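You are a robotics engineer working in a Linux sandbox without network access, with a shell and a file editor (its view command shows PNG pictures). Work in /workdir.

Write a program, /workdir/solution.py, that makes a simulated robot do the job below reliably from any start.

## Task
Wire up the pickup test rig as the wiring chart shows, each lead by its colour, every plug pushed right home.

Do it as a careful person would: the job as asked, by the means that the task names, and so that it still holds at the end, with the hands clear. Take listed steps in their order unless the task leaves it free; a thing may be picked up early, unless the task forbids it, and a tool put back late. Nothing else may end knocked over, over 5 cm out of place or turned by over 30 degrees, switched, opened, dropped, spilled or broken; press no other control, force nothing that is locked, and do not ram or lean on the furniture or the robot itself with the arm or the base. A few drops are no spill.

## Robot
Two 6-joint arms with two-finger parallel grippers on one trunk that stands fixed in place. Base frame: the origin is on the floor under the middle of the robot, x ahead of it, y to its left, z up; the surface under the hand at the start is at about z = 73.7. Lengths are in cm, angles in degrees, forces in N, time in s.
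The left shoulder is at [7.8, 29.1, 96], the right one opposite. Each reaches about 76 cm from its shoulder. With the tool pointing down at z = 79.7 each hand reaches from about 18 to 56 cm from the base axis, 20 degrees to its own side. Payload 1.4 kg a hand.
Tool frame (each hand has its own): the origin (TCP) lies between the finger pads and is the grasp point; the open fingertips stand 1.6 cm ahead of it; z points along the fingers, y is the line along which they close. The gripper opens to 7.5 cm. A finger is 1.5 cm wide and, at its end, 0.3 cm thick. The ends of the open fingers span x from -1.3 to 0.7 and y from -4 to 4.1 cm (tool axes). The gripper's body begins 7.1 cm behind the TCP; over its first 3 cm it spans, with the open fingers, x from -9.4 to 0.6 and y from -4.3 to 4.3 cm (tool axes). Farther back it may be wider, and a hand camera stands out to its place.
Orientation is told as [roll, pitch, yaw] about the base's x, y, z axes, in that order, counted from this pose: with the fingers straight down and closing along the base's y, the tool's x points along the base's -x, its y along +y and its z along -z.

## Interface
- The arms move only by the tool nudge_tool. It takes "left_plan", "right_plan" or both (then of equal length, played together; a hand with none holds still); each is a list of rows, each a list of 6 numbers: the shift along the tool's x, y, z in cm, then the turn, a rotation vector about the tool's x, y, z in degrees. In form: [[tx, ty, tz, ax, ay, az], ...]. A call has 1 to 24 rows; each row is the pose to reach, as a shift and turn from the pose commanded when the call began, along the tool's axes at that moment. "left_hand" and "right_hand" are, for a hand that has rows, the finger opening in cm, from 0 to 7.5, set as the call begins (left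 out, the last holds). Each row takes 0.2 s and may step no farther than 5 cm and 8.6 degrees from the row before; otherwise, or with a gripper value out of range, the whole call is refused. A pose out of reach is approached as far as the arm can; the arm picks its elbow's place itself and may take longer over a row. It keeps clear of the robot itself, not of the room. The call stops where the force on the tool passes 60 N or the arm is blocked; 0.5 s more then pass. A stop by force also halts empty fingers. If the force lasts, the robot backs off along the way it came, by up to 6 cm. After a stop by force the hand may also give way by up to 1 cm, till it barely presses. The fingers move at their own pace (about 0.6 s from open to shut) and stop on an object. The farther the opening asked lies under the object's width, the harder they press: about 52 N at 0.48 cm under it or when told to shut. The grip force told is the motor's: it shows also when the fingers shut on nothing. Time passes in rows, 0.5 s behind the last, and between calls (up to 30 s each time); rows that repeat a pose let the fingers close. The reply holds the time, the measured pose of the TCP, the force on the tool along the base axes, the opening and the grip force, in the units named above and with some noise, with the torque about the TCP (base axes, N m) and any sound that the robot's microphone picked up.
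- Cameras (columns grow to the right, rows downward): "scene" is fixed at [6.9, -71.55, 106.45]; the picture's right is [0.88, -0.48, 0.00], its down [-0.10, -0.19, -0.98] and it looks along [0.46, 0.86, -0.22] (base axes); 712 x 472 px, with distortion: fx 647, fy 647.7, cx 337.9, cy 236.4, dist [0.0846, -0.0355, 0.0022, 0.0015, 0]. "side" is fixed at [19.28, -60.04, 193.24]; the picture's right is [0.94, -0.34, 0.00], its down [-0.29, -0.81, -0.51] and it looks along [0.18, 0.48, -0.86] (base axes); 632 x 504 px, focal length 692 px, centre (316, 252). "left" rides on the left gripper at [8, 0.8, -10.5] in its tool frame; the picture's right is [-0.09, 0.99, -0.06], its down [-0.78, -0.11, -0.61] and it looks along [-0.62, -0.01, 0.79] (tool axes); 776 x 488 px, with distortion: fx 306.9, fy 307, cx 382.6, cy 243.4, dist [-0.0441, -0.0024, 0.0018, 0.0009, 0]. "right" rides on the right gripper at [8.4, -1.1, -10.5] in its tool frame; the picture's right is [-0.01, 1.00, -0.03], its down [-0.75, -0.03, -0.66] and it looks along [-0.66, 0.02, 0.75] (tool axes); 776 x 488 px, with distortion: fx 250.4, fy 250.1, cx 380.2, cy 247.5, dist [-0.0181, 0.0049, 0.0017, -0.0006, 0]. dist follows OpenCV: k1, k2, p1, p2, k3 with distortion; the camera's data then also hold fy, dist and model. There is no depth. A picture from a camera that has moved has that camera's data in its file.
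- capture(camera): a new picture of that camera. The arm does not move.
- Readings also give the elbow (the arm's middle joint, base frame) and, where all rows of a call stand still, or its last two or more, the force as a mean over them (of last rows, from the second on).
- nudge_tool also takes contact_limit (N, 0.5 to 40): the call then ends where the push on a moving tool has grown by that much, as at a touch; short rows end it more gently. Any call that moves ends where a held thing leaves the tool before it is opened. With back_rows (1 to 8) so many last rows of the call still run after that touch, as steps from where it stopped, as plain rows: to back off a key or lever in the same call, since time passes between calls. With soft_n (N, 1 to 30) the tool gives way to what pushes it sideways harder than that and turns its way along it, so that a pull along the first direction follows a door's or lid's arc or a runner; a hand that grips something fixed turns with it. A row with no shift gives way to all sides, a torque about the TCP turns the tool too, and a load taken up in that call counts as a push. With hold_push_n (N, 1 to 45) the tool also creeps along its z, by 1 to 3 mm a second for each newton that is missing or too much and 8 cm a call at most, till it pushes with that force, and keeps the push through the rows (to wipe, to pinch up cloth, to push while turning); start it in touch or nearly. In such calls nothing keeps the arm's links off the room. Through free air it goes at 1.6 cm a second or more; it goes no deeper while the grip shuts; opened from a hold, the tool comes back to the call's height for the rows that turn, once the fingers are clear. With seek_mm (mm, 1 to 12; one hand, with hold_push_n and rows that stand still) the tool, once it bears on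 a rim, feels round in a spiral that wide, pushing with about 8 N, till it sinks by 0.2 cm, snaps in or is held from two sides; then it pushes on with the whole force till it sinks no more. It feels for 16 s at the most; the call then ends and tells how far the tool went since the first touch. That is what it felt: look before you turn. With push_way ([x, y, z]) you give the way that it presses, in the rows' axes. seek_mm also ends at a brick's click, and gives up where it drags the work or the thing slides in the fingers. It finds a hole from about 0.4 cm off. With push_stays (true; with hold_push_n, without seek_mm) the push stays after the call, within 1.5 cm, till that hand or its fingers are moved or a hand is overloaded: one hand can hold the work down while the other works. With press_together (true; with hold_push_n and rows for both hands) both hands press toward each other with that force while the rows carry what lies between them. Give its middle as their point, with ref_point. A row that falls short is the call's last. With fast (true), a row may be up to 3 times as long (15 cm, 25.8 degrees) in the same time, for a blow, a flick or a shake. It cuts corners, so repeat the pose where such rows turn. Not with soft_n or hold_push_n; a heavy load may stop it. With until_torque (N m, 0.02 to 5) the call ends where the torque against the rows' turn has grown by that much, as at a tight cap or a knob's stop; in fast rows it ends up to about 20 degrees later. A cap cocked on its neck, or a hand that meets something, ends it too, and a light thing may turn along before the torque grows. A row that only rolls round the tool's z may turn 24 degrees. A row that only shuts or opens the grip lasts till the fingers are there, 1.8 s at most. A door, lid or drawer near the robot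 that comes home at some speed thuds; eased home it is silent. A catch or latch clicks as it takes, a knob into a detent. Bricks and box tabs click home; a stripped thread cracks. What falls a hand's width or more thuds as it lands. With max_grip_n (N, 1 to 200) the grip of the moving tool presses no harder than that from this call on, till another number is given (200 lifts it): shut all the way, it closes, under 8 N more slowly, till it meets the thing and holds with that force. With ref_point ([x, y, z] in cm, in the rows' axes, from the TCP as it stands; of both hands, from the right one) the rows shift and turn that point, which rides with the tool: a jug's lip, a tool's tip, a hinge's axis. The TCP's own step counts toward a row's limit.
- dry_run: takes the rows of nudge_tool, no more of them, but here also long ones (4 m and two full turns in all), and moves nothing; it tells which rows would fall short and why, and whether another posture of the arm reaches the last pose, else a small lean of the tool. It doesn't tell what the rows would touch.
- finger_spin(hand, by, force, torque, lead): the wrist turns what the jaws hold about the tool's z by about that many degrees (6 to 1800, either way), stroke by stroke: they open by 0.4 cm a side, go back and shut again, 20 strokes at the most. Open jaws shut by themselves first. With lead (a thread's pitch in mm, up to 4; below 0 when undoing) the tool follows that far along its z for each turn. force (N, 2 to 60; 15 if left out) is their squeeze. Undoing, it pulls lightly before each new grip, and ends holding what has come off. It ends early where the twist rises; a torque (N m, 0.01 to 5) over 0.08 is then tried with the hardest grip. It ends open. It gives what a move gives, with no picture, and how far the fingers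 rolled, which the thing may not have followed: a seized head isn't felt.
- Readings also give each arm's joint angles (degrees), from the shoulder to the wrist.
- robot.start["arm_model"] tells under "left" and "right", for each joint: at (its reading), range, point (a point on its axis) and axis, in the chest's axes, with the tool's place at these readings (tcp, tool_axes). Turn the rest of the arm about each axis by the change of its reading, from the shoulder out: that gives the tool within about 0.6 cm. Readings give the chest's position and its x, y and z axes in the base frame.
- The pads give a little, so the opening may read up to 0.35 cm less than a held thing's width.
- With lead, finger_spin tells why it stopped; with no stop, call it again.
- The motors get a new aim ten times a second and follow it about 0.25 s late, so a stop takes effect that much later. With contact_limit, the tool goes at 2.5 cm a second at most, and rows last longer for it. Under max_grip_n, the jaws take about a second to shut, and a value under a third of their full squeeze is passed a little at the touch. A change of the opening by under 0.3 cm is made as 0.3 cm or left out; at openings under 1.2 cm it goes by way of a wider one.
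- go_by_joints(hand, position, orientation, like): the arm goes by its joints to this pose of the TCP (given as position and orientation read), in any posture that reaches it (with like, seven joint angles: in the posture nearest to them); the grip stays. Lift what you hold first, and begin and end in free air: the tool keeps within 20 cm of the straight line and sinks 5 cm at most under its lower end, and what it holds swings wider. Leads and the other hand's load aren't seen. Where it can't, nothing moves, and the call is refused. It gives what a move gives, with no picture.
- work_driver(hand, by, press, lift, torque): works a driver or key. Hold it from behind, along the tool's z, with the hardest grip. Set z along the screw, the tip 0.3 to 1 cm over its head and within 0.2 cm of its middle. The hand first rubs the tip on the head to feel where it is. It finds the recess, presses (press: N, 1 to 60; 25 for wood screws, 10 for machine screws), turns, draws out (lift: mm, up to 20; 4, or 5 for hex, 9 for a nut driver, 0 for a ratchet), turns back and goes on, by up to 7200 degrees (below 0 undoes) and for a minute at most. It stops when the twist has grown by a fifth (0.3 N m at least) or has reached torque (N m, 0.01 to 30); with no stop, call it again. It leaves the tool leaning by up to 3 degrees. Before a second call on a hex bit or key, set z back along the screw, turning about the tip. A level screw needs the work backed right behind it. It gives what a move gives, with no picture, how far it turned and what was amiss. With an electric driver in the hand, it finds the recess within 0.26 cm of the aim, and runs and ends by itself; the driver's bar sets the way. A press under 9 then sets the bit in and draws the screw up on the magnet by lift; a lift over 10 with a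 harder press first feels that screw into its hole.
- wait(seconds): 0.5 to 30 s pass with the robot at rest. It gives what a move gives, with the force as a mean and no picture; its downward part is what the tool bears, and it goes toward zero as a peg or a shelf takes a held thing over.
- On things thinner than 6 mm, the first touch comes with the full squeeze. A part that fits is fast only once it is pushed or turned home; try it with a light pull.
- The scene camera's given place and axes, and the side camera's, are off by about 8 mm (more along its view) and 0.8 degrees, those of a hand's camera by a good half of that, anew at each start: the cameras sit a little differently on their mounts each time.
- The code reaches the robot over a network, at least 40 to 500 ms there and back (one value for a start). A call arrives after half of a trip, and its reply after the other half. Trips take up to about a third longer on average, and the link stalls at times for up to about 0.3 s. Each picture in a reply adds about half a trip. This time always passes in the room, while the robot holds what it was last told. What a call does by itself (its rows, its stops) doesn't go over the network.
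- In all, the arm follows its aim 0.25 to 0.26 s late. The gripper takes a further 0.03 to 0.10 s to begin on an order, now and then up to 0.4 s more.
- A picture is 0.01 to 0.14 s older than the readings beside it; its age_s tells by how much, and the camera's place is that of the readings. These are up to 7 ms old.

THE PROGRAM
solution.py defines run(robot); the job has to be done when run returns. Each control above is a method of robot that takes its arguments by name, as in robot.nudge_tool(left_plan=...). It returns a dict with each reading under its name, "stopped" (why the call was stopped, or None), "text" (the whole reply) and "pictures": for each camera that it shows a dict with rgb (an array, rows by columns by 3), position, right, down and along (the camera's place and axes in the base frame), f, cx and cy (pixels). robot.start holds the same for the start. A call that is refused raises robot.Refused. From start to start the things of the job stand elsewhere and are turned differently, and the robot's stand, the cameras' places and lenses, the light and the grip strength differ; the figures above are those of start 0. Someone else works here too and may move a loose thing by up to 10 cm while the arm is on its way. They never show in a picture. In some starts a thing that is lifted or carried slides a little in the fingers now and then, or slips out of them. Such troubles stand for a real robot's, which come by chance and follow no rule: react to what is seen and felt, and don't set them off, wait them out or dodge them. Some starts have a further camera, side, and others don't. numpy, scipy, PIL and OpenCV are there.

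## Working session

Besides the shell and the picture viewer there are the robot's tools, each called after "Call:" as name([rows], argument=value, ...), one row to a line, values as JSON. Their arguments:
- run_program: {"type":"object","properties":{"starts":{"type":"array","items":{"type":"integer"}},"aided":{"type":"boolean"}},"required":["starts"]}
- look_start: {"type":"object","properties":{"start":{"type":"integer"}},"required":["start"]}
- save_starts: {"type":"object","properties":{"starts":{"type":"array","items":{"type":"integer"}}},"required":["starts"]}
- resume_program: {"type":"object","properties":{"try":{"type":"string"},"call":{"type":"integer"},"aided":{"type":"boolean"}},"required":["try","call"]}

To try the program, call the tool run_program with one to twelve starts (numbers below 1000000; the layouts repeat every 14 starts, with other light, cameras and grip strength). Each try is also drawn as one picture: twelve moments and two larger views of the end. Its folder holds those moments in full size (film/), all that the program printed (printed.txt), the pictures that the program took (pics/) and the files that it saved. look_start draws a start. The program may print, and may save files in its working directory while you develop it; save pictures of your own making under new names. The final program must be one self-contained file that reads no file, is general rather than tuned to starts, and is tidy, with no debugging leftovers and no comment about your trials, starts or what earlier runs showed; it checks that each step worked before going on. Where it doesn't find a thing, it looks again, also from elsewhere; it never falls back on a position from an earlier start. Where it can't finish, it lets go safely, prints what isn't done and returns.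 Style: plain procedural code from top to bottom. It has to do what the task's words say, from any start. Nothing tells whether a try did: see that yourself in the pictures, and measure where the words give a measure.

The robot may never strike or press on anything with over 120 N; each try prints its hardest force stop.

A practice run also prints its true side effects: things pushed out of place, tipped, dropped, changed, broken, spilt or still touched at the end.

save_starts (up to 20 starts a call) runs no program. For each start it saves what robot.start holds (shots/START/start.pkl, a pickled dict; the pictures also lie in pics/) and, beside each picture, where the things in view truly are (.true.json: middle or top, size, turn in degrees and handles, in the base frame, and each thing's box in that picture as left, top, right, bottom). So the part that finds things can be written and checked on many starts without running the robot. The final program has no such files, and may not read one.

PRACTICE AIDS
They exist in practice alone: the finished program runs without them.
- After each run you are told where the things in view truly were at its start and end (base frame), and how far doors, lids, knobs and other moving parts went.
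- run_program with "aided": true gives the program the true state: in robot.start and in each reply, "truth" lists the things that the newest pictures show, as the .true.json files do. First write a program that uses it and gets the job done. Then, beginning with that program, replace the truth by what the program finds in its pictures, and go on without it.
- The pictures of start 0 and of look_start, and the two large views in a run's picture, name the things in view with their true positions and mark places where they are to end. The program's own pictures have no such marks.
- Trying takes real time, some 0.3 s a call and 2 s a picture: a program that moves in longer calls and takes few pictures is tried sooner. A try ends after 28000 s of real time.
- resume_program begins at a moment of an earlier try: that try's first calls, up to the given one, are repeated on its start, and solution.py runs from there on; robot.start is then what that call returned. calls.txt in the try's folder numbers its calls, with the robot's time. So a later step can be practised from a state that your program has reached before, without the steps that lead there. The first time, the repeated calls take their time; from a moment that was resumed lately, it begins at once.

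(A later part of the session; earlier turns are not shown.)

```bash
cd /workdir && ls && wc -l src/*.py tools/*.py && cat tools/build.py && cat tools/dev.py
```

```text
exp
pics
runs
shots
solution.py
src
start0
tools
view
   242 src/10_motion.py
    88 src/20_camera.py
   178 src/30_rig.py
   171 src/40_plugs.py
   268 src/50_travel.py
   275 src/60_grasp.py
    47 src/65_held.py
   339 src/70_insert.py
    11 tools/build.py
    25 tools/colfit.py
    11 tools/crop.py
    16 tools/detrep.py
    23 tools/dettest.py
    74 tools/dev.py
    27 tools/drydata.py
     7 tools/ed.py
    22 tools/gaptest.py
    28 tools/heldtest.py
    21 tools/holds.py
    26 tools/lib.py
     5 tools/m180.py
    17 tools/mkheld.py
    14 tools/mont.py
     6 tools/pics.py
    28 tools/pintest.py
    18 tools/pushes.py
    15 tools/reach.py
    18 tools/rigtest.py
    29 tools/steps.py
  2049 total
import sys,glob,re
s=''.join(open(f).read() for f in sorted(glob.glob('/workdir/src/[0-9]*.py')))
if sys.argv[1:]==['final']:
    s=''.join(l for l in s.splitlines(True) if not l.rstrip().endswith('#D')).replace('RESUME or ','')
else:
    s+=open('/workdir/tools/dev.py').read()+'RESUME = %r\n'%((sys.argv[1],int(sys.argv[2])) if len(sys.argv)>2 else None,)
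    if len(sys.argv)>2:
        import base64
        s+='BLOBS = %r\n'%[base64.b64encode(open('/workdir/runs/%s/%s'%(sys.argv[1],f),'rb').read()) for f in ('state%04d.pkz'%int(sys.argv[2]),'faces.pkz')]
    if len(sys.argv) in(2,4): s+=open(sys.argv[-1]).read()
open('/workdir/solution.py','w').write(s);compile(s,'solution.py','exec');print(len(s.splitlines()),'lines')


# ---- development harness
import pickle as _pk, time as _tm, traceback as _tb
np.set_printoptions(suppress=True, linewidth=200, precision=2)
_T0 = _tm.time(); LIMIT = 5400
class _Log:
    def __init__(s, robot):
        s.r = robot; s.Refused = robot.Refused; s.start = robot.start; s.log = [('start', {}, s.strip(robot.start))]; s.last = robot.start
        s.truth = robot.start.get('truth', [])
    def __getstate__(s): return {}
    def strip(s, r):
        r = dict(r); r['pictures'] = {c: {k: (cv2.imencode('.png', v)[1] if k == 'rgb' else v) for k, v in p.items()} for c, p in r.get('pictures', {}).items() if c in ('left', 'right')}; return r
    def call(s, n, kw):
        if _tm.time() - _T0 > LIMIT: raise TimeoutError
        r = getattr(s.r, n)(**kw); s.log.append((n, kw, s.strip(r))); s.last = r
        if 'truth' in r: s.truth = r['truth']
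        return r
    def nudge_tool(s, **kw): return s.call('nudge_tool', kw)
    def capture(s, **kw): return s.call('capture', kw)
    def dry_run(s, **kw): return s.call('dry_run', kw)
    def go_by_joints(s, **kw): return s.call('go_by_joints', kw)
    def wait(s, **kw): return s.call('wait', kw)
_run = run
_print = print
_dbg = []
def print(*a, **k):
    if not _dbg: _dbg.append(open('dbg.txt', 'w'))
    _print(*a, **k, file=_dbg[0], flush=True)
    if a and str(a[0]).startswith(('Not', 'All', 'real')): _print(*a, end='; ')
def run(robot):
    global ROBOT
    ROBOT = _Log(robot); t = _tm.time()
    try: _run(ROBOT)
    except Exception: print(_tb.format_exc()); _print('CRASH', _tb.format_exc().split('\n')[-2])
    finally:
        _pk.dump(ROBOT.log, open('log.pkl', 'wb')); print('real %.0f s, cpu %.0f s, calls %d' % (_tm.time() - t, _tm.process_time(), len(ROBOT.log)))
def _true(colour, near):
    T = [t for t in ROBOT.truth if t['name'] == colour + ' jack plug']
    if not T: return ''
    t = min(T, key=lambda t: np.linalg.norm(np.array(t['centre']) - near)); return 'TRUE %s %.0f %.0f' % (t['centre'], t['yaw'] + 90, t['tilt'])
_cur = {}
def DEBUG(what, *a):
    n = len(ROBOT.log) - 1 + (RESUME[1] if RESUME else 0)
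    if what == 'seen': print('  seen', a[0]['colour'], a[0]['place'], '%.0f s%.2f' % (np.degrees(a[0]['yaw']), a[0]['score']), '#%d' % n)
    if what == 'grip': print('  grip', {k: round(float(v), 2) for k, v in a[0].items() if k != 'kind'}, _true(a[1]['colour'], a[1]['place']))
    if what == 'plan':
        s = a[0]; print(' plan', s['arm']['name'], s['plug']['place'], 'tilt', s['grip']['tilt'], 'rev', s['grip']['reversed'], '->', ('DRAG%.0f' % s['at']['behind'] if 'behind' in s['at'] else '') + ('roll%d' % s['grip']['roll'] if s['grip']['roll'] else ''), s.get('socket') or (s['spot']['place'][:2], round(np.degrees(s['spot']['yaw']))), 'cost %.0f' % s['cost'], 'cpu %.0f' % _tm.process_time())
    if what == 'held': _cur['c'] = a[0]
    if what == 'pin':
        d = np.linalg.inv(a[3]) @ a[4]; print('  pin #%d' % n, 'tip', d[:3, 3], 'pitch %.1f' % np.degrees(np.arcsin(d[2, 0])), a[2][-1].get('sure'), _true(_cur['c'], socket_place(a[0], a[1], (-5, 0, 0)))); ROBOT.log[-1][1]['pin'] = (_cur['c'], a[1], a[3], a[4])
    if what == 'gap': _cur['c'] = a[2]; print('  gap', a[1], a[3] and round(a[3], 2), np.round(a[4].get('score', 0), 2), a[4].get('agree'), '#%d' % n, _true(a[2], socket_place(a[0], a[1], (-1, 0, 0)))); ROBOT.log[-1][1]['gap'] = (a[2], a[1])
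    if what == 'tip': print('   NO MATCH' if a[5] else '   tip', a[2], a[3].get('agree'), 'err', a[3]['arm']['error'], '#%d' % n, _true(_cur['c'], socket_place(a[0], a[1], (-3, 0, 0)))); ROBOT.log[-1][1]['note'] = ('tip', _cur['c'], a[4], a[1], a[2])
    if what == 'push': print('    push %.0f reached %.2f' % a[2:4], a[4], a[5]['force'], a[5]['opening'], _true(_cur['c'], socket_place(a[0], a[1], (-2, 0, 0))))
    if what in ('step', 'end'):
        print('\n== %s' % what, a[1:], '#%d' % n, 't', [r[2]['time_s'] for r in ROBOT.log if 'time_s' in r[2]][-1], 'cpu %.0f' % _tm.process_time())
        rig = dict(a[0], bulky=None, loose=[dict(p, flat=None) for p in a[0]['loose']])
        import gzip
        faces = rig['faces']; rig['faces'] = {k: f['arm']['name'] for k, f in faces.items()}
        if 'f' not in _cur:
            _cur['f'] = 1
            with gzip.open('faces.pkz', 'wb', 1) as f: _pk.dump({k: dict(f, arm=None) for k, f in faces.items()}, f)
        for arm in rig['arms']: arm['robot'] = None
        with gzip.open('state%04d.pkz' % n, 'wb', 1) as f: _pk.dump(rig, f)
        for arm in rig['arms']: arm['robot'] = ROBOT
    if what == 'resume':
        import gzip
        import base64
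        rig, faces = [_pk.loads(gzip.decompress(base64.b64decode(b))) for b in BLOBS]
        for arm in rig['arms']: arm['robot'] = a[0]
        rig['faces'] = {k: dict(faces[k], arm=rig['arms'][nm == 'right']) for k, nm in rig['faces'].items()}
        return rig
_make_arm = make_arm
def make_arm(robot, name): return {} if RESUME else _make_arm(robot, name)
```

```bash
cd /workdir && cat src/10_*.py src/20_*.py
```

```text
import cv2
import numpy as np
from scipy.optimize import least_squares
from scipy.spatial.transform import Rotation

UP = np.array([0.0, 0.0, 1.0])
DOWNWARD = np.diag([-1.0, 1.0, -1.0])
STIFFNESS = np.array([80.0, 80.0, 80.0, 10.0, 10.0, 10.0])
DEAD_BAND = np.radians([0.35, 0.5, -0.45, 0.5, 0.45, 0.4])
MAX_LAG = np.radians([3, 3, 3, 8, 8, 8])
FINGERTIP = (0.5, 0.17, 1.6)
FINGER = [(0.5, 0, 1.6), (0.5, 0.3, 1.6), (-0.5, 0, 1.6), (0.6, 0, -6.5), (0.6, 2.9, -5), (0.6, 2.6, -6.5),
          (-8, 0, -6), (-8, 2.6, -6)]
MOUNT_SPREAD = np.array([0.5, 0.5, 0.5, 0.008, 0.008, 0.008])
ARM_SPREAD = np.r_[np.radians([1, 1, 1, 3, 3, 3]), 0.4, 0.4, 0.4]
ARM_SAG = np.r_[np.radians([0, 0.45, 0.8, 0, 0, 0]), 0.45, 0, 0.15]
CAMERA_PLAY = np.array([0.1, 0.1, 0.1, 0.003, 0.003, 0.003])

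SOCKETS = ["BRIDGE", "MIDDLE", "NECK", "A", "B", "C", "selector OUT", "IN", "tuner OUT", "INPUT", "PHONES"]
SOCKET_GAPS = np.array([6.0, 6.0, 12.0, 4.7, 4.7, 5.9, 10.0, 5.4, 10.3, 8.0])
SOCKET_HEIGHT = 4.2
SMALL_PLUG = {"radius": 0.55, "half": 1.4, "pin": 1.4, "pin_radius": 0.175, "hold": -0.55}
LARGE_PLUG = {"radius": 0.7, "half": 1.7, "pin": 3.0, "pin_radius": 0.315, "hold": -0.9}
BOOT_LENGTH, BOOT_RADIUS = 1.0, 0.33
PLUGS = {"red": SMALL_PLUG, "yellow": SMALL_PLUG, "green": SMALL_PLUG, "blue": LARGE_PLUG, "white": LARGE_PLUG}
TINTS = {"red": (2, -1, -1), "yellow": (1.2, 0.8, -2), "green": (-1.5, 2, -0.5), "blue": (-1.7, -0.3, 2)}
CORD_RADIUS = 0.22
CELL, FACE_CELL, PATCH = 0.1, 0.05, 11
MIN_SCORE = 0.1
PLUG_TILT = 35
HOVER, CARRY = 4.5, 7.5
TOE = np.array([0.5, 0.0, 1.6])
LOOK_OPENING, PASS_OPENING = 3.8, 2.8
STANDOFF, RUN_UP = 0.6, 2.0
FLEX, MAX_BEND = 0.031, 0.44
ENTRY_PUSH, MAX_PUSH = 17, 44
SEARCH_PATTERN = [(0, 0), (0, 0.2), (0, -0.2), (0.2, 0), (-0.2, 0), (0, 0.4), (0, -0.4)]
BENCH_GUESS, TRUNK_FRONT = 74.0, 16.5
MAP_CORNER, MAP_SIZE = np.array([-20.0, -110.0]), (1200, 2200)
WIRING = [("white", "tuner OUT", "INPUT"), ("blue", "selector OUT", "IN"),
          ("red", "NECK", "A"), ("yellow", "MIDDLE", "B"), ("green", "BRIDGE", "C")]
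LONG_LEADS = ("yellow", "green")


# ---------------------------------------------------------------- geometry

def frame(rotation, position):
    result = np.eye(4)
    result[:3, :3], result[:3, 3] = rotation, position
    return result


def spin(vector):
    return cv2.Rodrigues(np.asarray(vector, float))[0]


def turn_of(rotation):
    return Rotation.from_matrix(rotation).as_rotvec()


def unit(vector):
    return vector / np.linalg.norm(vector, axis=-1, keepdims=True)


def apply(pose, points):
    return np.asarray(points, float) @ pose[:3, :3].T + pose[:3, 3]


def shifted(pose, shift):
    return frame(pose[:3, :3], pose[:3, 3] + shift)


def heading(yaw):
    return np.stack([np.cos(yaw), np.sin(yaw), 0.0 * yaw], -1)


def wrap(angle):
    return (angle + np.pi) % (2 * np.pi) - np.pi


def ramp(value, low, high):
    return np.clip((value - low) / (high - low), 0, 1)


def hand_pose(place, yaw=0.0, tilt=0.0, point=(0, 0, 0), roll=0.0):
    """Tool pose with a tool point at a place and the fingers tilted ahead by degrees."""
    rotation = spin(UP * yaw) @ spin(np.radians([roll, 0, 0])) @ spin(np.radians([0, -tilt, 0])) @ DOWNWARD
    return frame(rotation, place - rotation @ np.asarray(point, float))


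# ---------------------------------------------------------------- arms

def read_pose(reply, name):
    rotation = Rotation.from_euler("xyz", reply[name + "_orientation"], degrees=True).as_matrix()
    return frame(rotation @ DOWNWARD, reply[name + "_position"])


def make_arm(robot, name):
    start = robot.start
    model, picture = start["arm_model"][name], start["pictures"][name]
    point, axis = np.array(model["point"]), np.array(model["axis"])
    wrist = point[6] + axis[6] * ((point[5] - point[6]) @ axis[6])
    tool = read_pose(start, name)
    lens_axes = Rotation.from_matrix(np.array([picture["right"], picture["down"], picture["along"]]).T)
    arm = {
        "robot": robot, "name": name, "side": 1 if name == "left" else -1,
        "base": np.r_[point[0, :2], point[1, 2]] + start["chest position"],
        "shoulder": np.linalg.norm((point[1] - point[0])[:2]),
        "links": np.linalg.norm([point[3] - point[1], point[4] - point[3], wrist - point[4]], axis=1),
        "wrist": np.array(model["tool_axes"]) @ (wrist - model["tcp"]),
        "offsets": np.zeros(6), "shift": np.zeros(3), "load": [], "parked": False, "adrift": False,
        "snaps": 0, "error": np.zeros(3),
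        "mount": np.linalg.inv(tool) @ frame(lens_axes.as_matrix(), picture["position"]),
        "focal": np.array([picture["f"], picture.get("fy", picture["f"])]),
        "centre": np.array([picture["cx"], picture["cy"]]),
        "dist": np.array(picture.get("dist", np.zeros(5)), float),
        "size": picture["rgb"].shape[:2],
    }
    arm["given_mount"] = arm["mount"]
    take_readings(arm, start)
    arm["aim"] = arm["first_joints"] = arm["joints"]
    limits = np.radians(np.array(model["range"]).T - model["at"])[:, [0, 1, 3, 4, 5, 6]] + arm["joints"]
    limits[:, [0, 4, 5]] = np.outer([-0.5, 0.5], np.ptp(limits[:, [0, 4, 5]], axis=0))
    arm["limits"] = limits
    return arm


def take_readings(arm, reply):
    arm["joints"] = inverse(arm, read_pose(reply, arm["name"]))
    arm["opening"] = reply[arm["name"] + "_gripper_width"]
    arm["angles"] = reply[arm["name"] + "_joint angles"]
    arm["snaps"] += "snap" in reply["text"]
    arm["force"] = np.array(reply[arm["name"] + "_force"])


def forward(arm, joints):
    lean, swivel = np.cumsum(joints[1:4]), spin(UP * joints[0])
    rotation = swivel @ spin([0, lean[2], 0]) @ spin([joints[4], 0, 0]) @ spin(UP * joints[5])
    wrist = swivel @ [arm["shoulder"] + arm["links"] @ np.sin(lean), 0, arm["links"] @ np.cos(lean)]
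    return frame(rotation, arm["base"] + wrist - rotation @ arm["wrist"])


def inverse(arm, pose):
    """Joint angles for a tool pose; the elbow comes out straight where it is too far."""
    upper, fore, last = arm["links"]
    wrist = apply(pose, arm["wrist"]) - arm["base"]
    swivel = np.arctan2(wrist[1], wrist[0])
    rotation = spin(-UP * swivel) @ pose[:3, :3]
    lean = np.arctan2(rotation[0, 2], rotation[2, 2]) % (2 * np.pi)
    out = np.hypot(wrist[0], wrist[1]) - arm["shoulder"] - last * np.sin(lean)
    up = wrist[2] - last * np.cos(lean)
    elbow = np.arccos(np.clip((out ** 2 + up ** 2 - upper ** 2 - fore ** 2) / (2 * upper * fore), -1, 1))
    shoulder = np.arctan2(out, up) - np.arctan2(fore * np.sin(elbow), upper + fore * np.cos(elbow))
    return np.array([swivel, shoulder, elbow, lean - shoulder - elbow,
                     -np.arcsin(rotation[1, 2]), np.arctan2(rotation[1, 0], rotation[1, 1])])


def true_pose(arm, joints):
    return shifted(forward(arm, joints + arm["offsets"]), arm["shift"])


def joints_for(arm, pose):
    return inverse(arm, shifted(pose, -arm["shift"])) - arm["offsets"]


def rows_between(arm, origin, path):
    back, rows, turn = np.linalg.inv(forward(arm, origin)), [], np.zeros(3)
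    for joints in path:
        step = back @ forward(arm, joints)
        short = np.degrees(turn_of(step[:3, :3]))
        turn = short if np.linalg.norm(short - turn) <= 180 else short - 360 * unit(short)
        rows.append(np.r_[step[:3, 3], turn].tolist())
    return rows


def subdivide(arm, origin, goal, stride=4.0):
    """Even joint steps from origin to goal, each short enough for one row."""
    count = 1
    while True:
        path = list(np.linspace(origin, goal, count + 1))
        rows = np.array([rows_between(arm, a, [b])[0] for a, b in zip(path, path[1:])])
        excess = max(np.linalg.norm(rows[:, :3], axis=1).max() / stride,
                     np.linalg.norm(rows[:, 3:], axis=1).max() / 8.0)
        if excess <= 1:
            return path[1:]
        count = int(np.ceil(count * excess))


def play(arm, path, opening=None):
    """One call's worth of joint steps. False where the arm was stopped or fell short."""
    grip = {} if opening is None else {arm["name"] + "_hand": float(opening)}
    try:
        reply = arm["robot"].nudge_tool(**{arm["name"] + "_plan": rows_between(arm, arm["aim"], path)}, **grip)
    except arm["robot"].Refused:
        print("NOTE refused", _tb.format_exc()[-200:])  #D
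        return False
    take_readings(arm, reply)
    arm["aim"], arm["parked"] = path[-1], False
    if "heard" in reply["text"]: print("  HEARD", [l for l in reply["text"].split("\n") if "heard" in l])  #D
    if reply["stopped"] or "out of reach" in reply["text"]:
        print("SHORT", arm["name"], reply["stopped"], [l[:150] for l in reply["text"].split("\n") if "out of reach" in l])  #D
        arm["aim"], arm["adrift"] = arm["joints"], True
        return False
    return True


def move(arm, waypoints, opening=None, stride=4.0, pressing=False, rows=24):
    """Go through joint waypoints, so many rows a call. Unless pressing, turn back where something holds the hand."""
    path = [arm["aim"]]
    for goal in waypoints:
        path += subdivide(arm, path[-1], goal, stride)
    for first in range(1, len(path), rows):
        if not play(arm, path[first:first + rows], opening):
            return False
        if not pressing and (np.abs(arm["joints"] - arm["aim"]) > MAX_LAG).any():
            print("NOTE held back", arm["force"], np.degrees(arm["joints"] - arm["aim"]))  #D
            lags = [(np.abs(joints - arm["joints"]) / MAX_LAG).sum() for joints in path[:first + rows]]
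            move(arm, [path[max(np.argmin(lags) - 1, 0)]], pressing=True)
            arm["adrift"] = True
            return False
    return True


def settle(arm):
    """A stop leaves the commanded pose unknown, so command the pose that the arm has."""
    pose = forward(arm, arm["joints"])
    angles = Rotation.from_matrix(pose[:3, :3] @ DOWNWARD).as_euler("xyz", degrees=True)
    try:
        reply = arm["robot"].go_by_joints(hand=arm["name"], position=pose[:3, 3].tolist(),
                                          orientation=angles.tolist(), like=list(arm["angles"]))
    except arm["robot"].Refused:
        print("  SETTLE refused")  #D
        return
    arm["aim"], arm["adrift"] = arm["joints"], bool(reply["stopped"])
    take_readings(arm, reply)
    print("  settled", np.degrees(arm["aim"] - arm["joints"]), reply["stopped"])  #D


def dither(joints):
    """A dying wiggle that leaves every joint in the middle of its friction band."""
    return [joints + DEAD_BAND * size for size in (0, 3, -2.6, 2.2, -1.8, 1.5, -1.2, 0.9, -0.6, 0)]


# ---------------------------------------------------------------- hand cameras

def project(arm, camera, points):
    """Pixels of points for a camera pose; what is far out of view lands off the picture."""
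    local = (np.asarray(points, float) - camera[:3, 3]) @ camera[:3, :3]
    depth = np.maximum(local[..., 2], 1e-3)
    x, y = np.clip(local[..., 0] / depth, -3, 3), np.clip(local[..., 1] / depth, -3, 3)
    k1, k2, p1, p2, k3 = arm["dist"]
    square = x * x + y * y
    radial = 1 + square * (k1 + square * (k2 + square * k3))
    bent = np.stack([x * radial + 2 * p1 * x * y + p2 * (square + 2 * x * x),
                     y * radial + 2 * p2 * x * y + p1 * (square + 2 * y * y)], -1)
    unfolded = (square < 8) & (1 + square * (3 * k1 + square * (5 * k2 + 7 * k3 * square)) > 0.1)
    return np.where(unfolded[..., None], bent * arm["focal"] + arm["centre"], -1000.0)


def sample(image, pixels):
    grid = np.asarray(pixels, np.float32)
    flat = grid.reshape(-1, grid.shape[-2], 2)
    return cv2.remap(image, flat, None, cv2.INTER_LINEAR).reshape(grid.shape[:-1] + image.shape[2:])


def finger_corners(side, opening):
    inner = side * opening / 2
    return np.array([[x, inner + side * y, z] for x, y, z in FINGER])


def unblocked(arm, opening, margin=3):
    """Mask of the pixels that the hand's own gripper leaves free."""
    blocked = np.zeros(arm["size"], np.uint8)
    body = [[x, y, z] for x in (-9.4, 0.6) for y in (-5.2, 5.2) for z in (-6.3, -12)]
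    for corners in (finger_corners(1, opening), finger_corners(-1, opening), np.array(body)):
        pixels = project(arm, arm["mount"], np.linspace(corners[:, None], corners[None], 5).reshape(-1, 3))
        pixels = pixels[pixels[:, 0] > -1000]
        cv2.fillConvexPoly(blocked, cv2.convexHull(pixels.round().astype(np.int32)), 1)
    return 1 - cv2.dilate(blocked, np.ones((2 * margin + 1, 2 * margin + 1))).astype(np.float32)


def look(arm):
    rgb = arm["robot"].capture(camera=arm["name"])["pictures"][arm["name"]]["rgb"]
    return {"arm": arm, "rgb": np.asarray(rgb), "joints": arm["joints"], "opening": arm["opening"]}


def camera_of(view):
    return true_pose(view["arm"], view["joints"]) @ view["arm"]["mount"]


def find_fingertip(arm, brightness, y):
    """Pixel of the end of the finger at tool y: the far end of a dark wedge."""
    across, along = np.meshgrid(np.arange(-2, 2, 0.015), np.arange(-1.5, 5, 0.025))
    pixels = project(arm, arm["mount"], np.stack([np.full_like(along, FINGERTIP[0]), y + across, along], -1))
    patch = sample(brightness, pixels)
    dark = np.percentile(patch, 4)
    level = dark + 0.35 * (np.percentile(patch, 60) - dark)
    for _ in range(2):
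        parts = cv2.connectedComponents((patch <= level).astype(np.uint8))[1]
        rows, columns = np.nonzero(parts == 1 + np.argmax(np.bincount(parts[0], minlength=2)[1:]))
        row, column = rows.max(), round(columns[rows >= rows.max() - 3].mean())
        level = (dark + np.median(patch[row:row + 20, max(column - 15, 0):column + 15])) / 2
    return pixels[row, column]


def fingertip_error(arm):
    x, y, z = FINGERTIP
    half = arm["tips_opening"] / 2 + y
    return (project(arm, arm["mount"], [[x, half, z], [x, -half, z]]) - arm["tips"]).ravel()


def set_mount(arm, change):
    given = arm["given_mount"]
    arm["mount"] = frame(spin(change[3:]) @ given[:3, :3], given[:3, 3] + change[:3])


def calibrate_mount(arm, views):
    """Correct the camera's place on the hand by where it sees the open fingertips."""
    brightness = np.max([view["rgb"].mean(2, dtype=np.float32) for view in views], 0)
    arm["tips_opening"] = views[0]["opening"]
    arm["tips"] = np.array([find_fingertip(arm, brightness, side * arm["tips_opening"] / 2) for side in (1, -1)])

    def errors(change):
        set_mount(arm, change * MOUNT_SPREAD)
        return np.r_[fingertip_error(arm) / 0.2, change]

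    fit = least_squares(errors, np.zeros(6))
    arm["fit"] = np.r_[fit.x, np.zeros(9)]
    return np.abs(errors(fit.x)).max() < 4.5
```

```bash
cd /workdir && cat src/30_*.py src/40_*.py
```

```text
# ---------------------------------------------------------------- the rig
# The rig's frame lies in the row of sockets: x into the boxes, y to the left, z up.

def socket_places(gaps):
    along = -np.r_[0, np.cumsum(gaps)]
    return np.outer(along - along[SOCKETS.index("C")], [0, 1, 0])


def socket_place(rig, socket, shift=(0, 0, 0)):
    return apply(rig["pose"], rig["sockets"][SOCKETS.index(socket)] + shift)


def face_grid(ys, zs):
    y, z = np.meshgrid(ys, zs)
    return np.stack([np.zeros_like(y), y, z], -1)


def hole_scores(grey, step):
    """How much each place of a straightened picture looks like a dark hole in an even, light ring."""
    grey = cv2.GaussianBlur(grey, (0, 0), 0.08 / step)
    angles = np.arange(12) * np.pi / 6
    ring = np.array([np.roll(grey, (round(0.65 / step * np.sin(a)), round(0.65 / step * np.cos(a))), (0, 1))
                     for a in angles])
    return (ring.min(0) - grey - 0.3 * np.ptp(ring, axis=0)) / (ring.mean(0) + 20)


def hole_centre(view, camera, place):
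    """Pixel of the middle of the dark hole near a place on the rig's face."""
    grey = view["rgb"].mean(2, dtype=np.float32)
    grid = face_grid(np.linspace(-0.7, 0.7, 29), np.linspace(-0.7, 0.7, 29))
    radius = np.linalg.norm(grid, axis=-1)
    for _ in range(4):
        patch = sample(grey, project(view["arm"], camera, grid + place))
        ring = np.median(patch[(radius > 0.55) & (radius < 0.7)])
        weight = np.maximum(0.7 * ring + 0.3 * patch[radius < 0.3].min() - patch, 1e-6) * (radius < 0.6)
        place = place + (grid * weight[..., None]).sum((0, 1)) / weight.sum()
    return project(view["arm"], camera, place)


def find_sockets(view, rig, slack):
    """Match the row of sockets in a picture, up to slack cm from where the rig is believed to be."""
    arm, step = view["arm"], 0.1
    camera = np.linalg.inv(rig["pose"]) @ camera_of(view)
    ys = np.arange(-55, 55, step) + camera[1, 3]
    zs = np.arange(-min(slack, 10) - 1, min(slack, 10) + 1, step)
    grid = face_grid(ys, zs)
    pixels = project(arm, camera, grid)
    sight = grid - camera[:3, 3]
    usable = (sample(unblocked(arm, view["opening"]), pixels) > 0.99)
    usable &= arm["focal"][0] * sight[..., 0] / (sight ** 2).sum(-1) > 2.5
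    scores = hole_scores(sample(view["rgb"].mean(2, dtype=np.float32), pixels), step)
    scores *= cv2.erode(usable.astype(np.uint8), np.ones((13, 13)), borderValue=0)
    rows, columns = np.nonzero((scores == cv2.dilate(scores, np.ones((11, 11)))) & (scores > 0.06))
    best = np.argsort(-scores[rows, columns])[:25]
    holes = grid[rows[best], columns[best]]
    weights = np.minimum(scores[rows[best], columns[best]], 0.2)
    along = rig["sockets"][:, 1] - camera[1, 3]
    first, second = np.triu_indices(len(along), 1)
    warped = along / (1 + np.linspace(-0.009, 0.009, 19)[:, None] * along)
    shares = (warped[:, None] - warped[:, first, None]) / (warped[:, second] - warped[:, first])[..., None]
    spans = (warped[:, first] - warped[:, second]).ravel()
    shares = shares.reshape(-1, len(along))
    starts = np.tile(rig["sockets"][first, 1], len(warped))
    top, match = 0.0, {}
    for a in holes:
        for b in holes:
            if a[1] - b[1] < 3 or abs(a[2] - b[2]) > 0.25 * (a[1] - b[1]):
                continue
            fits = (np.abs(np.log(spans / (a[1] - b[1]))) < 0.15 + 0.01 * slack) & (np.abs(starts - a[1]) < slack)
            if not fits.any():
                continue
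            guesses = a + shares[fits, :, None] * (b - a)
            misses = (((guesses[:, :, None] - holes) / [1, 0.6, 0.3]) ** 2).sum(-1)
            gains = weights * np.maximum(1 - misses, 0)
            totals = gains.max(2).sum(1)
            if totals.max() > top:
                top, gain = totals.max(), gains[totals.argmax()]
                match = {index: holes[row.argmax()] for index, row in enumerate(gain) if row.any()}
    view["holes"] = {index: hole_centre(view, camera, place) for index, place in match.items() if len(match) > 3}
    return len(view["holes"])


def hole_errors(view, rig, camera):
    places = apply(rig["pose"], rig["sockets"][list(view["holes"])])
    return (project(view["arm"], camera, places) - list(view["holes"].values())).ravel()


def nudged(camera, change):
    return frame(spin(change[3:]) @ camera[:3, :3], camera[:3, 3] + change[:3])


def calibrate(rig, views):
    """Fit the rig's place and the errors of the arms and their cameras to all sockets seen so far."""
    views = [view for view in views if view["holes"]]
    arms = list({view["arm"]["name"]: view["arm"] for view in views}.values())
    whitening = []
    for view in views:
        camera = camera_of(view)
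        play = np.array([hole_errors(view, rig, nudged(camera, change)) for change in np.diag(CAMERA_PLAY)])
        play -= hole_errors(view, rig, camera)
        whitening.append(np.linalg.inv(np.linalg.cholesky(play.T @ play + 0.25 ** 2 * np.eye(play.shape[1]))))

    def errors(values):
        rig["fit"] = values[:15]
        rig["yaw"], rig["bench"] = values[3] / 50, values[2] - SOCKET_HEIGHT
        rig["pose"] = frame(spin(UP * rig["yaw"]), values[:3])
        rig["sockets"] = socket_places(SOCKET_GAPS * (1 + 0.01 * values[4]) + 0.05 * values[5:15])
        for arm, fit in zip(arms, values[15:].reshape(-1, 15)):
            arm["fit"] = fit
            set_mount(arm, fit[:6] * MOUNT_SPREAD)
            arm["offsets"], shift = np.split(ARM_SAG + fit[6:] * ARM_SPREAD, [6])
            drift = forward(arm, arm["first_joints"] + arm["offsets"]) - forward(arm, arm["first_joints"])
            arm["shift"] = shift - drift[:3, 3]
        seen = np.concatenate([white @ hole_errors(view, rig, camera_of(view)) for view, white in zip(views, whitening)])
        tips = [fingertip_error(arm) / 0.2 for arm in arms]
        return np.concatenate([seen / (1 + (seen / 3) ** 2) ** 0.25, *tips, values[4:]])

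    fit = least_squares(errors, np.concatenate([rig["fit"], *[arm["fit"] for arm in arms]]), ftol=1e-4, max_nfev=30)
    errors(fit.x)
    for view, white in zip(views, whitening):
        view["misfit"] = np.sqrt(np.mean((white @ hole_errors(view, rig, camera_of(view))) ** 2))


def refine_camera(arm, camera, places, pixels):
    """The camera pose near a given one that shows known places at these pixels, and who agrees."""
    def errors(change):
        misses = (project(arm, nudged(camera, 3 * CAMERA_PLAY * change), places) - pixels).ravel() / 0.3
        return np.r_[misses / (1 + (misses / 2) ** 2) ** 0.35, change]

    camera = nudged(camera, 3 * CAMERA_PLAY * least_squares(errors, np.zeros(6), ftol=1e-5).x)
    return camera, np.linalg.norm(project(arm, camera, places) - pixels, axis=1) < 1.2


def face_picture(view, camera, grid):
    pixels = project(view["arm"], camera, grid)
    grey = cv2.GaussianBlur(sample(view["rgb"].mean(2, dtype=np.float32), pixels), (0, 0), 1)
    return grey, sample(unblocked(view["arm"], view["opening"], 1), pixels) > 0.99


def learn_face(rig, socket, view):
    """Keep the lettering round a socket, to find the socket by when a plug hides it."""
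    camera = np.linalg.inv(rig["pose"]) @ camera_of(view)
    camera, _ = refine_camera(view["arm"], camera, rig["sockets"][list(view["holes"])], list(view["holes"].values()))
    grid = face_grid(np.arange(-15, 15, FACE_CELL), np.arange(-6, 5, FACE_CELL)) + rig["sockets"][SOCKETS.index(socket)]
    grey, seen = face_picture(view, camera, grid)
    on_box = (np.abs(grid[..., 1, None] - rig["sockets"][:, 1]).min(-1) < 3.0) & (np.abs(grid[..., 2] + 0.45) < 3.3)
    on_box[:, :30] = on_box[:, -30:] = False
    usable = cv2.erode((seen & on_box).astype(np.uint8), np.ones((2 * PATCH + 1,) * 2))
    corners = cv2.goodFeaturesToTrack(np.log(grey + 20), 150, 0.03, 8, mask=usable, blockSize=PATCH)
    rig["faces"][socket] = {"grid": grid, "grey": grey, "corners": corners[:, 0].astype(int)}


def locate_camera(rig, socket, view):
    """The camera's pose in the rig's frame, from the lettering round a socket; None where it doesn't match."""
    face, arm = rig["faces"][socket], view["arm"]
    camera = np.linalg.inv(rig["pose"]) @ camera_of(view)
    for reach in (28, 8):
        grey, _ = face_picture(view, camera, face["grid"])
        places, shifts = [], []
        for column, row in face["corners"]:
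            patch = face["grey"][row - PATCH:row + PATCH + 1, column - PATCH:column + PATCH + 1]
            wide = PATCH + reach
            scores = cv2.matchTemplate(grey[row - wide:row + wide + 1, column - wide:column + wide + 1], patch,
                                       cv2.TM_CCOEFF_NORMED)
            v, u = np.unravel_index(scores.argmax(), scores.shape)
            if scores[v, u] > 0.8 and 0 < min(u, v) and max(u, v) < 2 * reach:
                fine = [(a - c) / (2 * (a - 2 * b + c) - 1e-9) for a, b, c in (scores[v, u - 1:u + 2], scores[v - 1:v + 2, u])]
                places.append(face["grid"][row, column])
                shifts.append(np.array([0, u + fine[0] - reach, v + fine[1] - reach]) * FACE_CELL)
        if len(places) < 8:
            return None
        alike = np.linalg.norm(shifts - np.median(shifts, 0), axis=1) < 0.5
        places, shifts = np.array(places)[alike], np.array(shifts)[alike]
        camera, agree = refine_camera(arm, camera, places, project(arm, camera, places + shifts))
    view["agree"] = (int(agree.sum()), len(face["corners"]))  #D
    return camera if agree.sum() >= 8 else None


# ---------------------------------------------------------------- seeing plugs

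def colour_maps(rgb, backdrop):
    """For each lead colour and for black: how far each pixel has it, judged against the bench's colour."""
    r, g, b = np.moveaxis(np.log((rgb + np.float32(8)) / (backdrop + np.float32(8))), -1, 0)
    maps = {
        "red": ramp(r - g, 0.2, 0.6),
        "yellow": ramp((r + g) / 2 - b - 1.2 * np.abs(r - g), 0.1, 0.42),
        "green": ramp(g - r, 0.2, 0.6) * ramp(g - b, -0.3, -0.15),
        "blue": ramp(b - r, 0.35, 0.9) * ramp(b - g, 0.15, 0.3) * ramp(-r, 0, 0.2),
        "white": ramp(b, 0.12, 0.38) * ramp(r, -0.15, 0.0),
    }
    dark = ramp(-np.maximum(np.maximum(r, g), b), 0.35, 0.85)
    maps = {colour: share * (1 - dark) for colour, share in maps.items()}
    return dict(maps, dark=dark)


def cover(sights, origin, axis, start, end, radius, blur):
    """Soft outline of a stretch of cylinder along sight lines; origin is told from the camera."""
    cosine = sights @ axis
    sine = np.sqrt(np.maximum(1 - cosine ** 2, 1e-6))
    aside = np.abs(sights @ np.cross(axis, origin)) / sine
    along = (cosine * (sights @ origin) - axis @ origin) / sine
    chord = np.sqrt(np.maximum(radius ** 2 - aside ** 2, 0)) * np.abs(cosine)
    inside = np.minimum(along - start * sine, end * sine - along) + chord
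    return ramp(radius - aside, -blur, blur) * ramp(inside, -blur, blur)


def draw_plug(sights, origin, axis, shape, blur):
    """What is seen of the cord's end, the boot, the barrel and the pin of a plug."""
    back = -shape["half"] - BOOT_LENGTH
    parts = [cover(sights, origin, axis, *stretch, blur) for stretch in (
        (back - 0.8, back, CORD_RADIUS), (back, -shape["half"], BOOT_RADIUS),
        (-shape["half"], shape["half"], shape["radius"]),
        (shape["half"], shape["half"] + shape["pin"], shape["pin_radius"]))]
    hidden = 0
    for index in range(4) if axis @ origin > 0 else range(3, -1, -1):
        parts[index] = parts[index] * (1 - hidden)
        hidden = hidden + parts[index]
    return parts


def bench_grid(middle, reach, height):
    steps = np.arange(-round(reach / CELL), round(reach / CELL) + 1) * CELL
    y, x = np.meshgrid(middle[1] + steps, middle[0] + steps)
    return np.stack([x, y, np.full_like(x, height)], -1)


def outside(rig, places):
    """How far places are outside the open bench between the trunk and the rig."""
    local = apply(np.linalg.inv(rig["pose"]), places)
    return np.max([TRUNK_FRONT + 4 - places[..., 0], local[..., 0] + 3,
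                   local[..., 1] - rig["sockets"][0, 1] - 4, rig["sockets"][-1, 1] + 4 - local[..., 1]], 0)


def flatten(view, rig):
    """Lay a picture flat on the bench and sort its colours."""
    arm, camera = view["arm"], camera_of(view)
    height = camera[2, 3] - rig["bench"]
    middle = camera[:3, 3] + camera[:3, 2] * 6
    grid = bench_grid((middle / CELL).round() * CELL, np.clip(1.4 * height, 22, 36), rig["bench"] + 0.4)
    pixels = project(arm, camera, grid)
    rgb = sample(view["rgb"], pixels)
    seen = sample(unblocked(arm, view["opening"], 1), pixels) > 0.99
    seen &= apply(np.linalg.inv(rig["pose"]), grid)[..., 0] < -0.2
    sights = unit(grid - camera[:3, 3])
    for socket in rig["plugged"]:
        origin = socket_place(rig, socket) - camera[:3, 3]
        seen &= cover(sights, origin, rig["pose"][:3, 0], -4.6, 0, 1.1, 0.1) == 0
    coarse, coarse_seen = rgb[::4, ::4], seen[::4, ::4]
    surely = coarse_seen & (outside(rig, grid[::4, ::4]) < 0)
    if surely.sum() > 300 or "bench_colour" not in arm:
        arm["bench_colour"] = np.median(coarse[surely if surely.any() else coarse_seen], 0)
    typical = arm["bench_colour"]
    ratio = np.log((coarse + 8.0) / (typical + 8))
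    bare = (coarse_seen & (np.ptp(ratio, axis=2) < 0.18) & (np.abs(ratio.mean(2) + 0.15) < 0.6))[..., None]
    spread = cv2.GaussianBlur(np.dstack([coarse * bare, bare]).astype(np.float32), (0, 0), 5)
    filled = np.where(bare, coarse, (spread[..., :3] + 0.01 * typical) / (spread[..., 3:] + 0.01))
    backdrop = cv2.resize(cv2.medianBlur(filled.astype(np.uint8), 13), seen.shape[::-1])
    return {"grid": grid, "seen": seen, "maps": colour_maps(rgb, backdrop), "eye": camera[:3, 3],
            "rgb": rgb,  #D
            "sights": sights, "focal": arm["focal"][0], "bench": rig["bench"]}


def fit_lying_plug(flat, colour, row, column):
    """The best plug of a colour, lying flat, around a cell of a flattened picture."""
    shape = PLUGS[colour]
    reach = round((shape["half"] + BOOT_LENGTH + 1.6) / CELL)
    window = np.s_[max(row - reach, 0):row + reach, max(column - reach, 0):column + reach]
    seen = flat["seen"][window]
    sights, own, dark = (field[window][seen] for field in (flat["sights"], flat["maps"][colour], flat["maps"]["dark"]))
    sight = flat["sights"][row, column]
    first = sight * (flat["bench"] + shape["radius"] - flat["eye"][2]) / sight[2]
    blur = max(0.1, 1.3 * np.linalg.norm(first) / flat["focal"])

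    def errors(values, skip=1):
        cord, boot, barrel, pin = draw_plug(sights[::skip], first + [*values[:2], 0], heading(values[2]), shape, blur)
        return np.r_[own[::skip] - barrel - 0.8 * cord, 1.2 * (dark[::skip] - 0.8 * boot - 0.2 * pin)]

    guesses = [np.r_[heading(yaw)[:2] * slide, yaw] for yaw in np.radians(range(360, 720, 20)) for slide in (-0.8, 0, 0.8)]
    guess = min(guesses, key=lambda guess: (errors(guess, 7) ** 2).sum())
    fits = [least_squares(errors, guess + [0, 0, flip], ftol=1e-3, max_nfev=15) for flip in (0, np.pi)]
    x, y, yaw = min(fits, key=lambda fit: fit.cost).x
    origin, axis = first + [x, y, 0], heading(yaw)
    sights, own, dark = flat["sights"][window], flat["maps"][colour][window], flat["maps"]["dark"][window]
    cord, boot, barrel, pin = draw_plug(sights, origin, axis, shape, blur)
    halo = cover(sights, origin, axis, -shape["half"] - 0.8, shape["half"] + 0.8, shape["radius"] + 0.6, blur)
    halo *= cord + boot + barrel + pin < 0.01

    flanks = barrel * (1 - cover(sights, origin, axis, -9, 9, CORD_RADIUS, blur))

    def share(field, part):
        return (field * seen * part ** 2).sum() / max((part ** 2).sum(), 1e-6)

    return {"colour": colour, "place": flat["eye"] + origin, "yaw": wrap(yaw),
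            "terms": (share(own, barrel), share(own, halo), share(dark, boot), share(own, cord), share(1, halo), share(dark, pin), abs(fits[0].cost - fits[1].cost)),  #D
            "score": share(own, flanks) - share(own, halo) / max(share(1, halo), 0.1)
            + min(share(dark, boot), 0.5) + 0.3 * share(own, cord) - 0.8}


def find_plugs(flat, colour):
    """The plugs of a colour that lie in a flattened picture, best first."""
    own = flat["maps"][colour] * flat["seen"]
    thickness = cv2.GaussianBlur(own, (0, 0), 0.3 / CELL)
    cores = cv2.GaussianBlur(ramp(thickness, 0.6, 0.9), (0, 0), 0.3 / CELL)
    cores *= cv2.dilate(flat["maps"]["dark"] * flat["seen"], np.ones((round(5.5 / CELL),) * 2)) > 0.4
    cores *= cv2.GaussianBlur(own, (0, 0), 1.2 / CELL) < 0.65
    plugs = []
    while cores.max() > 0.15 and len(plugs) < 12:
        row, column = np.unravel_index(cores.argmax(), cores.shape)
        plugs.append(fit_lying_plug(flat, colour, row, column))
        cv2.circle(cores, (column, row), round(1.2 / CELL), 0, -1)
    return distinct(plugs)


def along_plug(plug, distance):
    return plug["place"] + heading(plug["yaw"]) * distance


def same_plug(one, other):
    boot = -PLUGS[one["colour"]]["half"] - 0.5
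    return one["colour"] == other["colour"] and any(
        np.linalg.norm(along_plug(one, distance) - along_plug(other, distance)) < 0.9 for distance in (0, boot))


def distinct(plugs):
    kept = []
    for plug in sorted(plugs, key=lambda plug: -plug["score"]):
        if plug["score"] > MIN_SCORE and not any(same_plug(plug, other) for other in kept):
            kept.append(plug)
    return kept


def cells_of(flat, places):
    return ((places - flat["grid"][0, 0]) / CELL)[..., 1::-1]


def trace_cord(flat, piece):
    """Further pieces of a cord, a centimetre apart, each headed back toward its plug."""
    own, turns, pieces = flat["maps"][piece["colour"]] * flat["seen"], np.radians(np.arange(-45, 46, 3)), []
    while piece["behind"] < 26:
        rays = piece["place"] - heading(piece["yaw"] + turns)[:, None] * np.linspace(0.4, 1.8, 8)[:, None]
        scores = sample(own, cells_of(flat, rays)).mean(1) - 0.2 * np.abs(turns)
        if scores.max() < 0.15:
            break
        yaw = wrap(piece["yaw"] + turns[scores.argmax()])
        piece = dict(piece, place=piece["place"] - heading(yaw), yaw=yaw, behind=piece["behind"] + 1, flat=flat)
        pieces.append(piece)
    return pieces
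```

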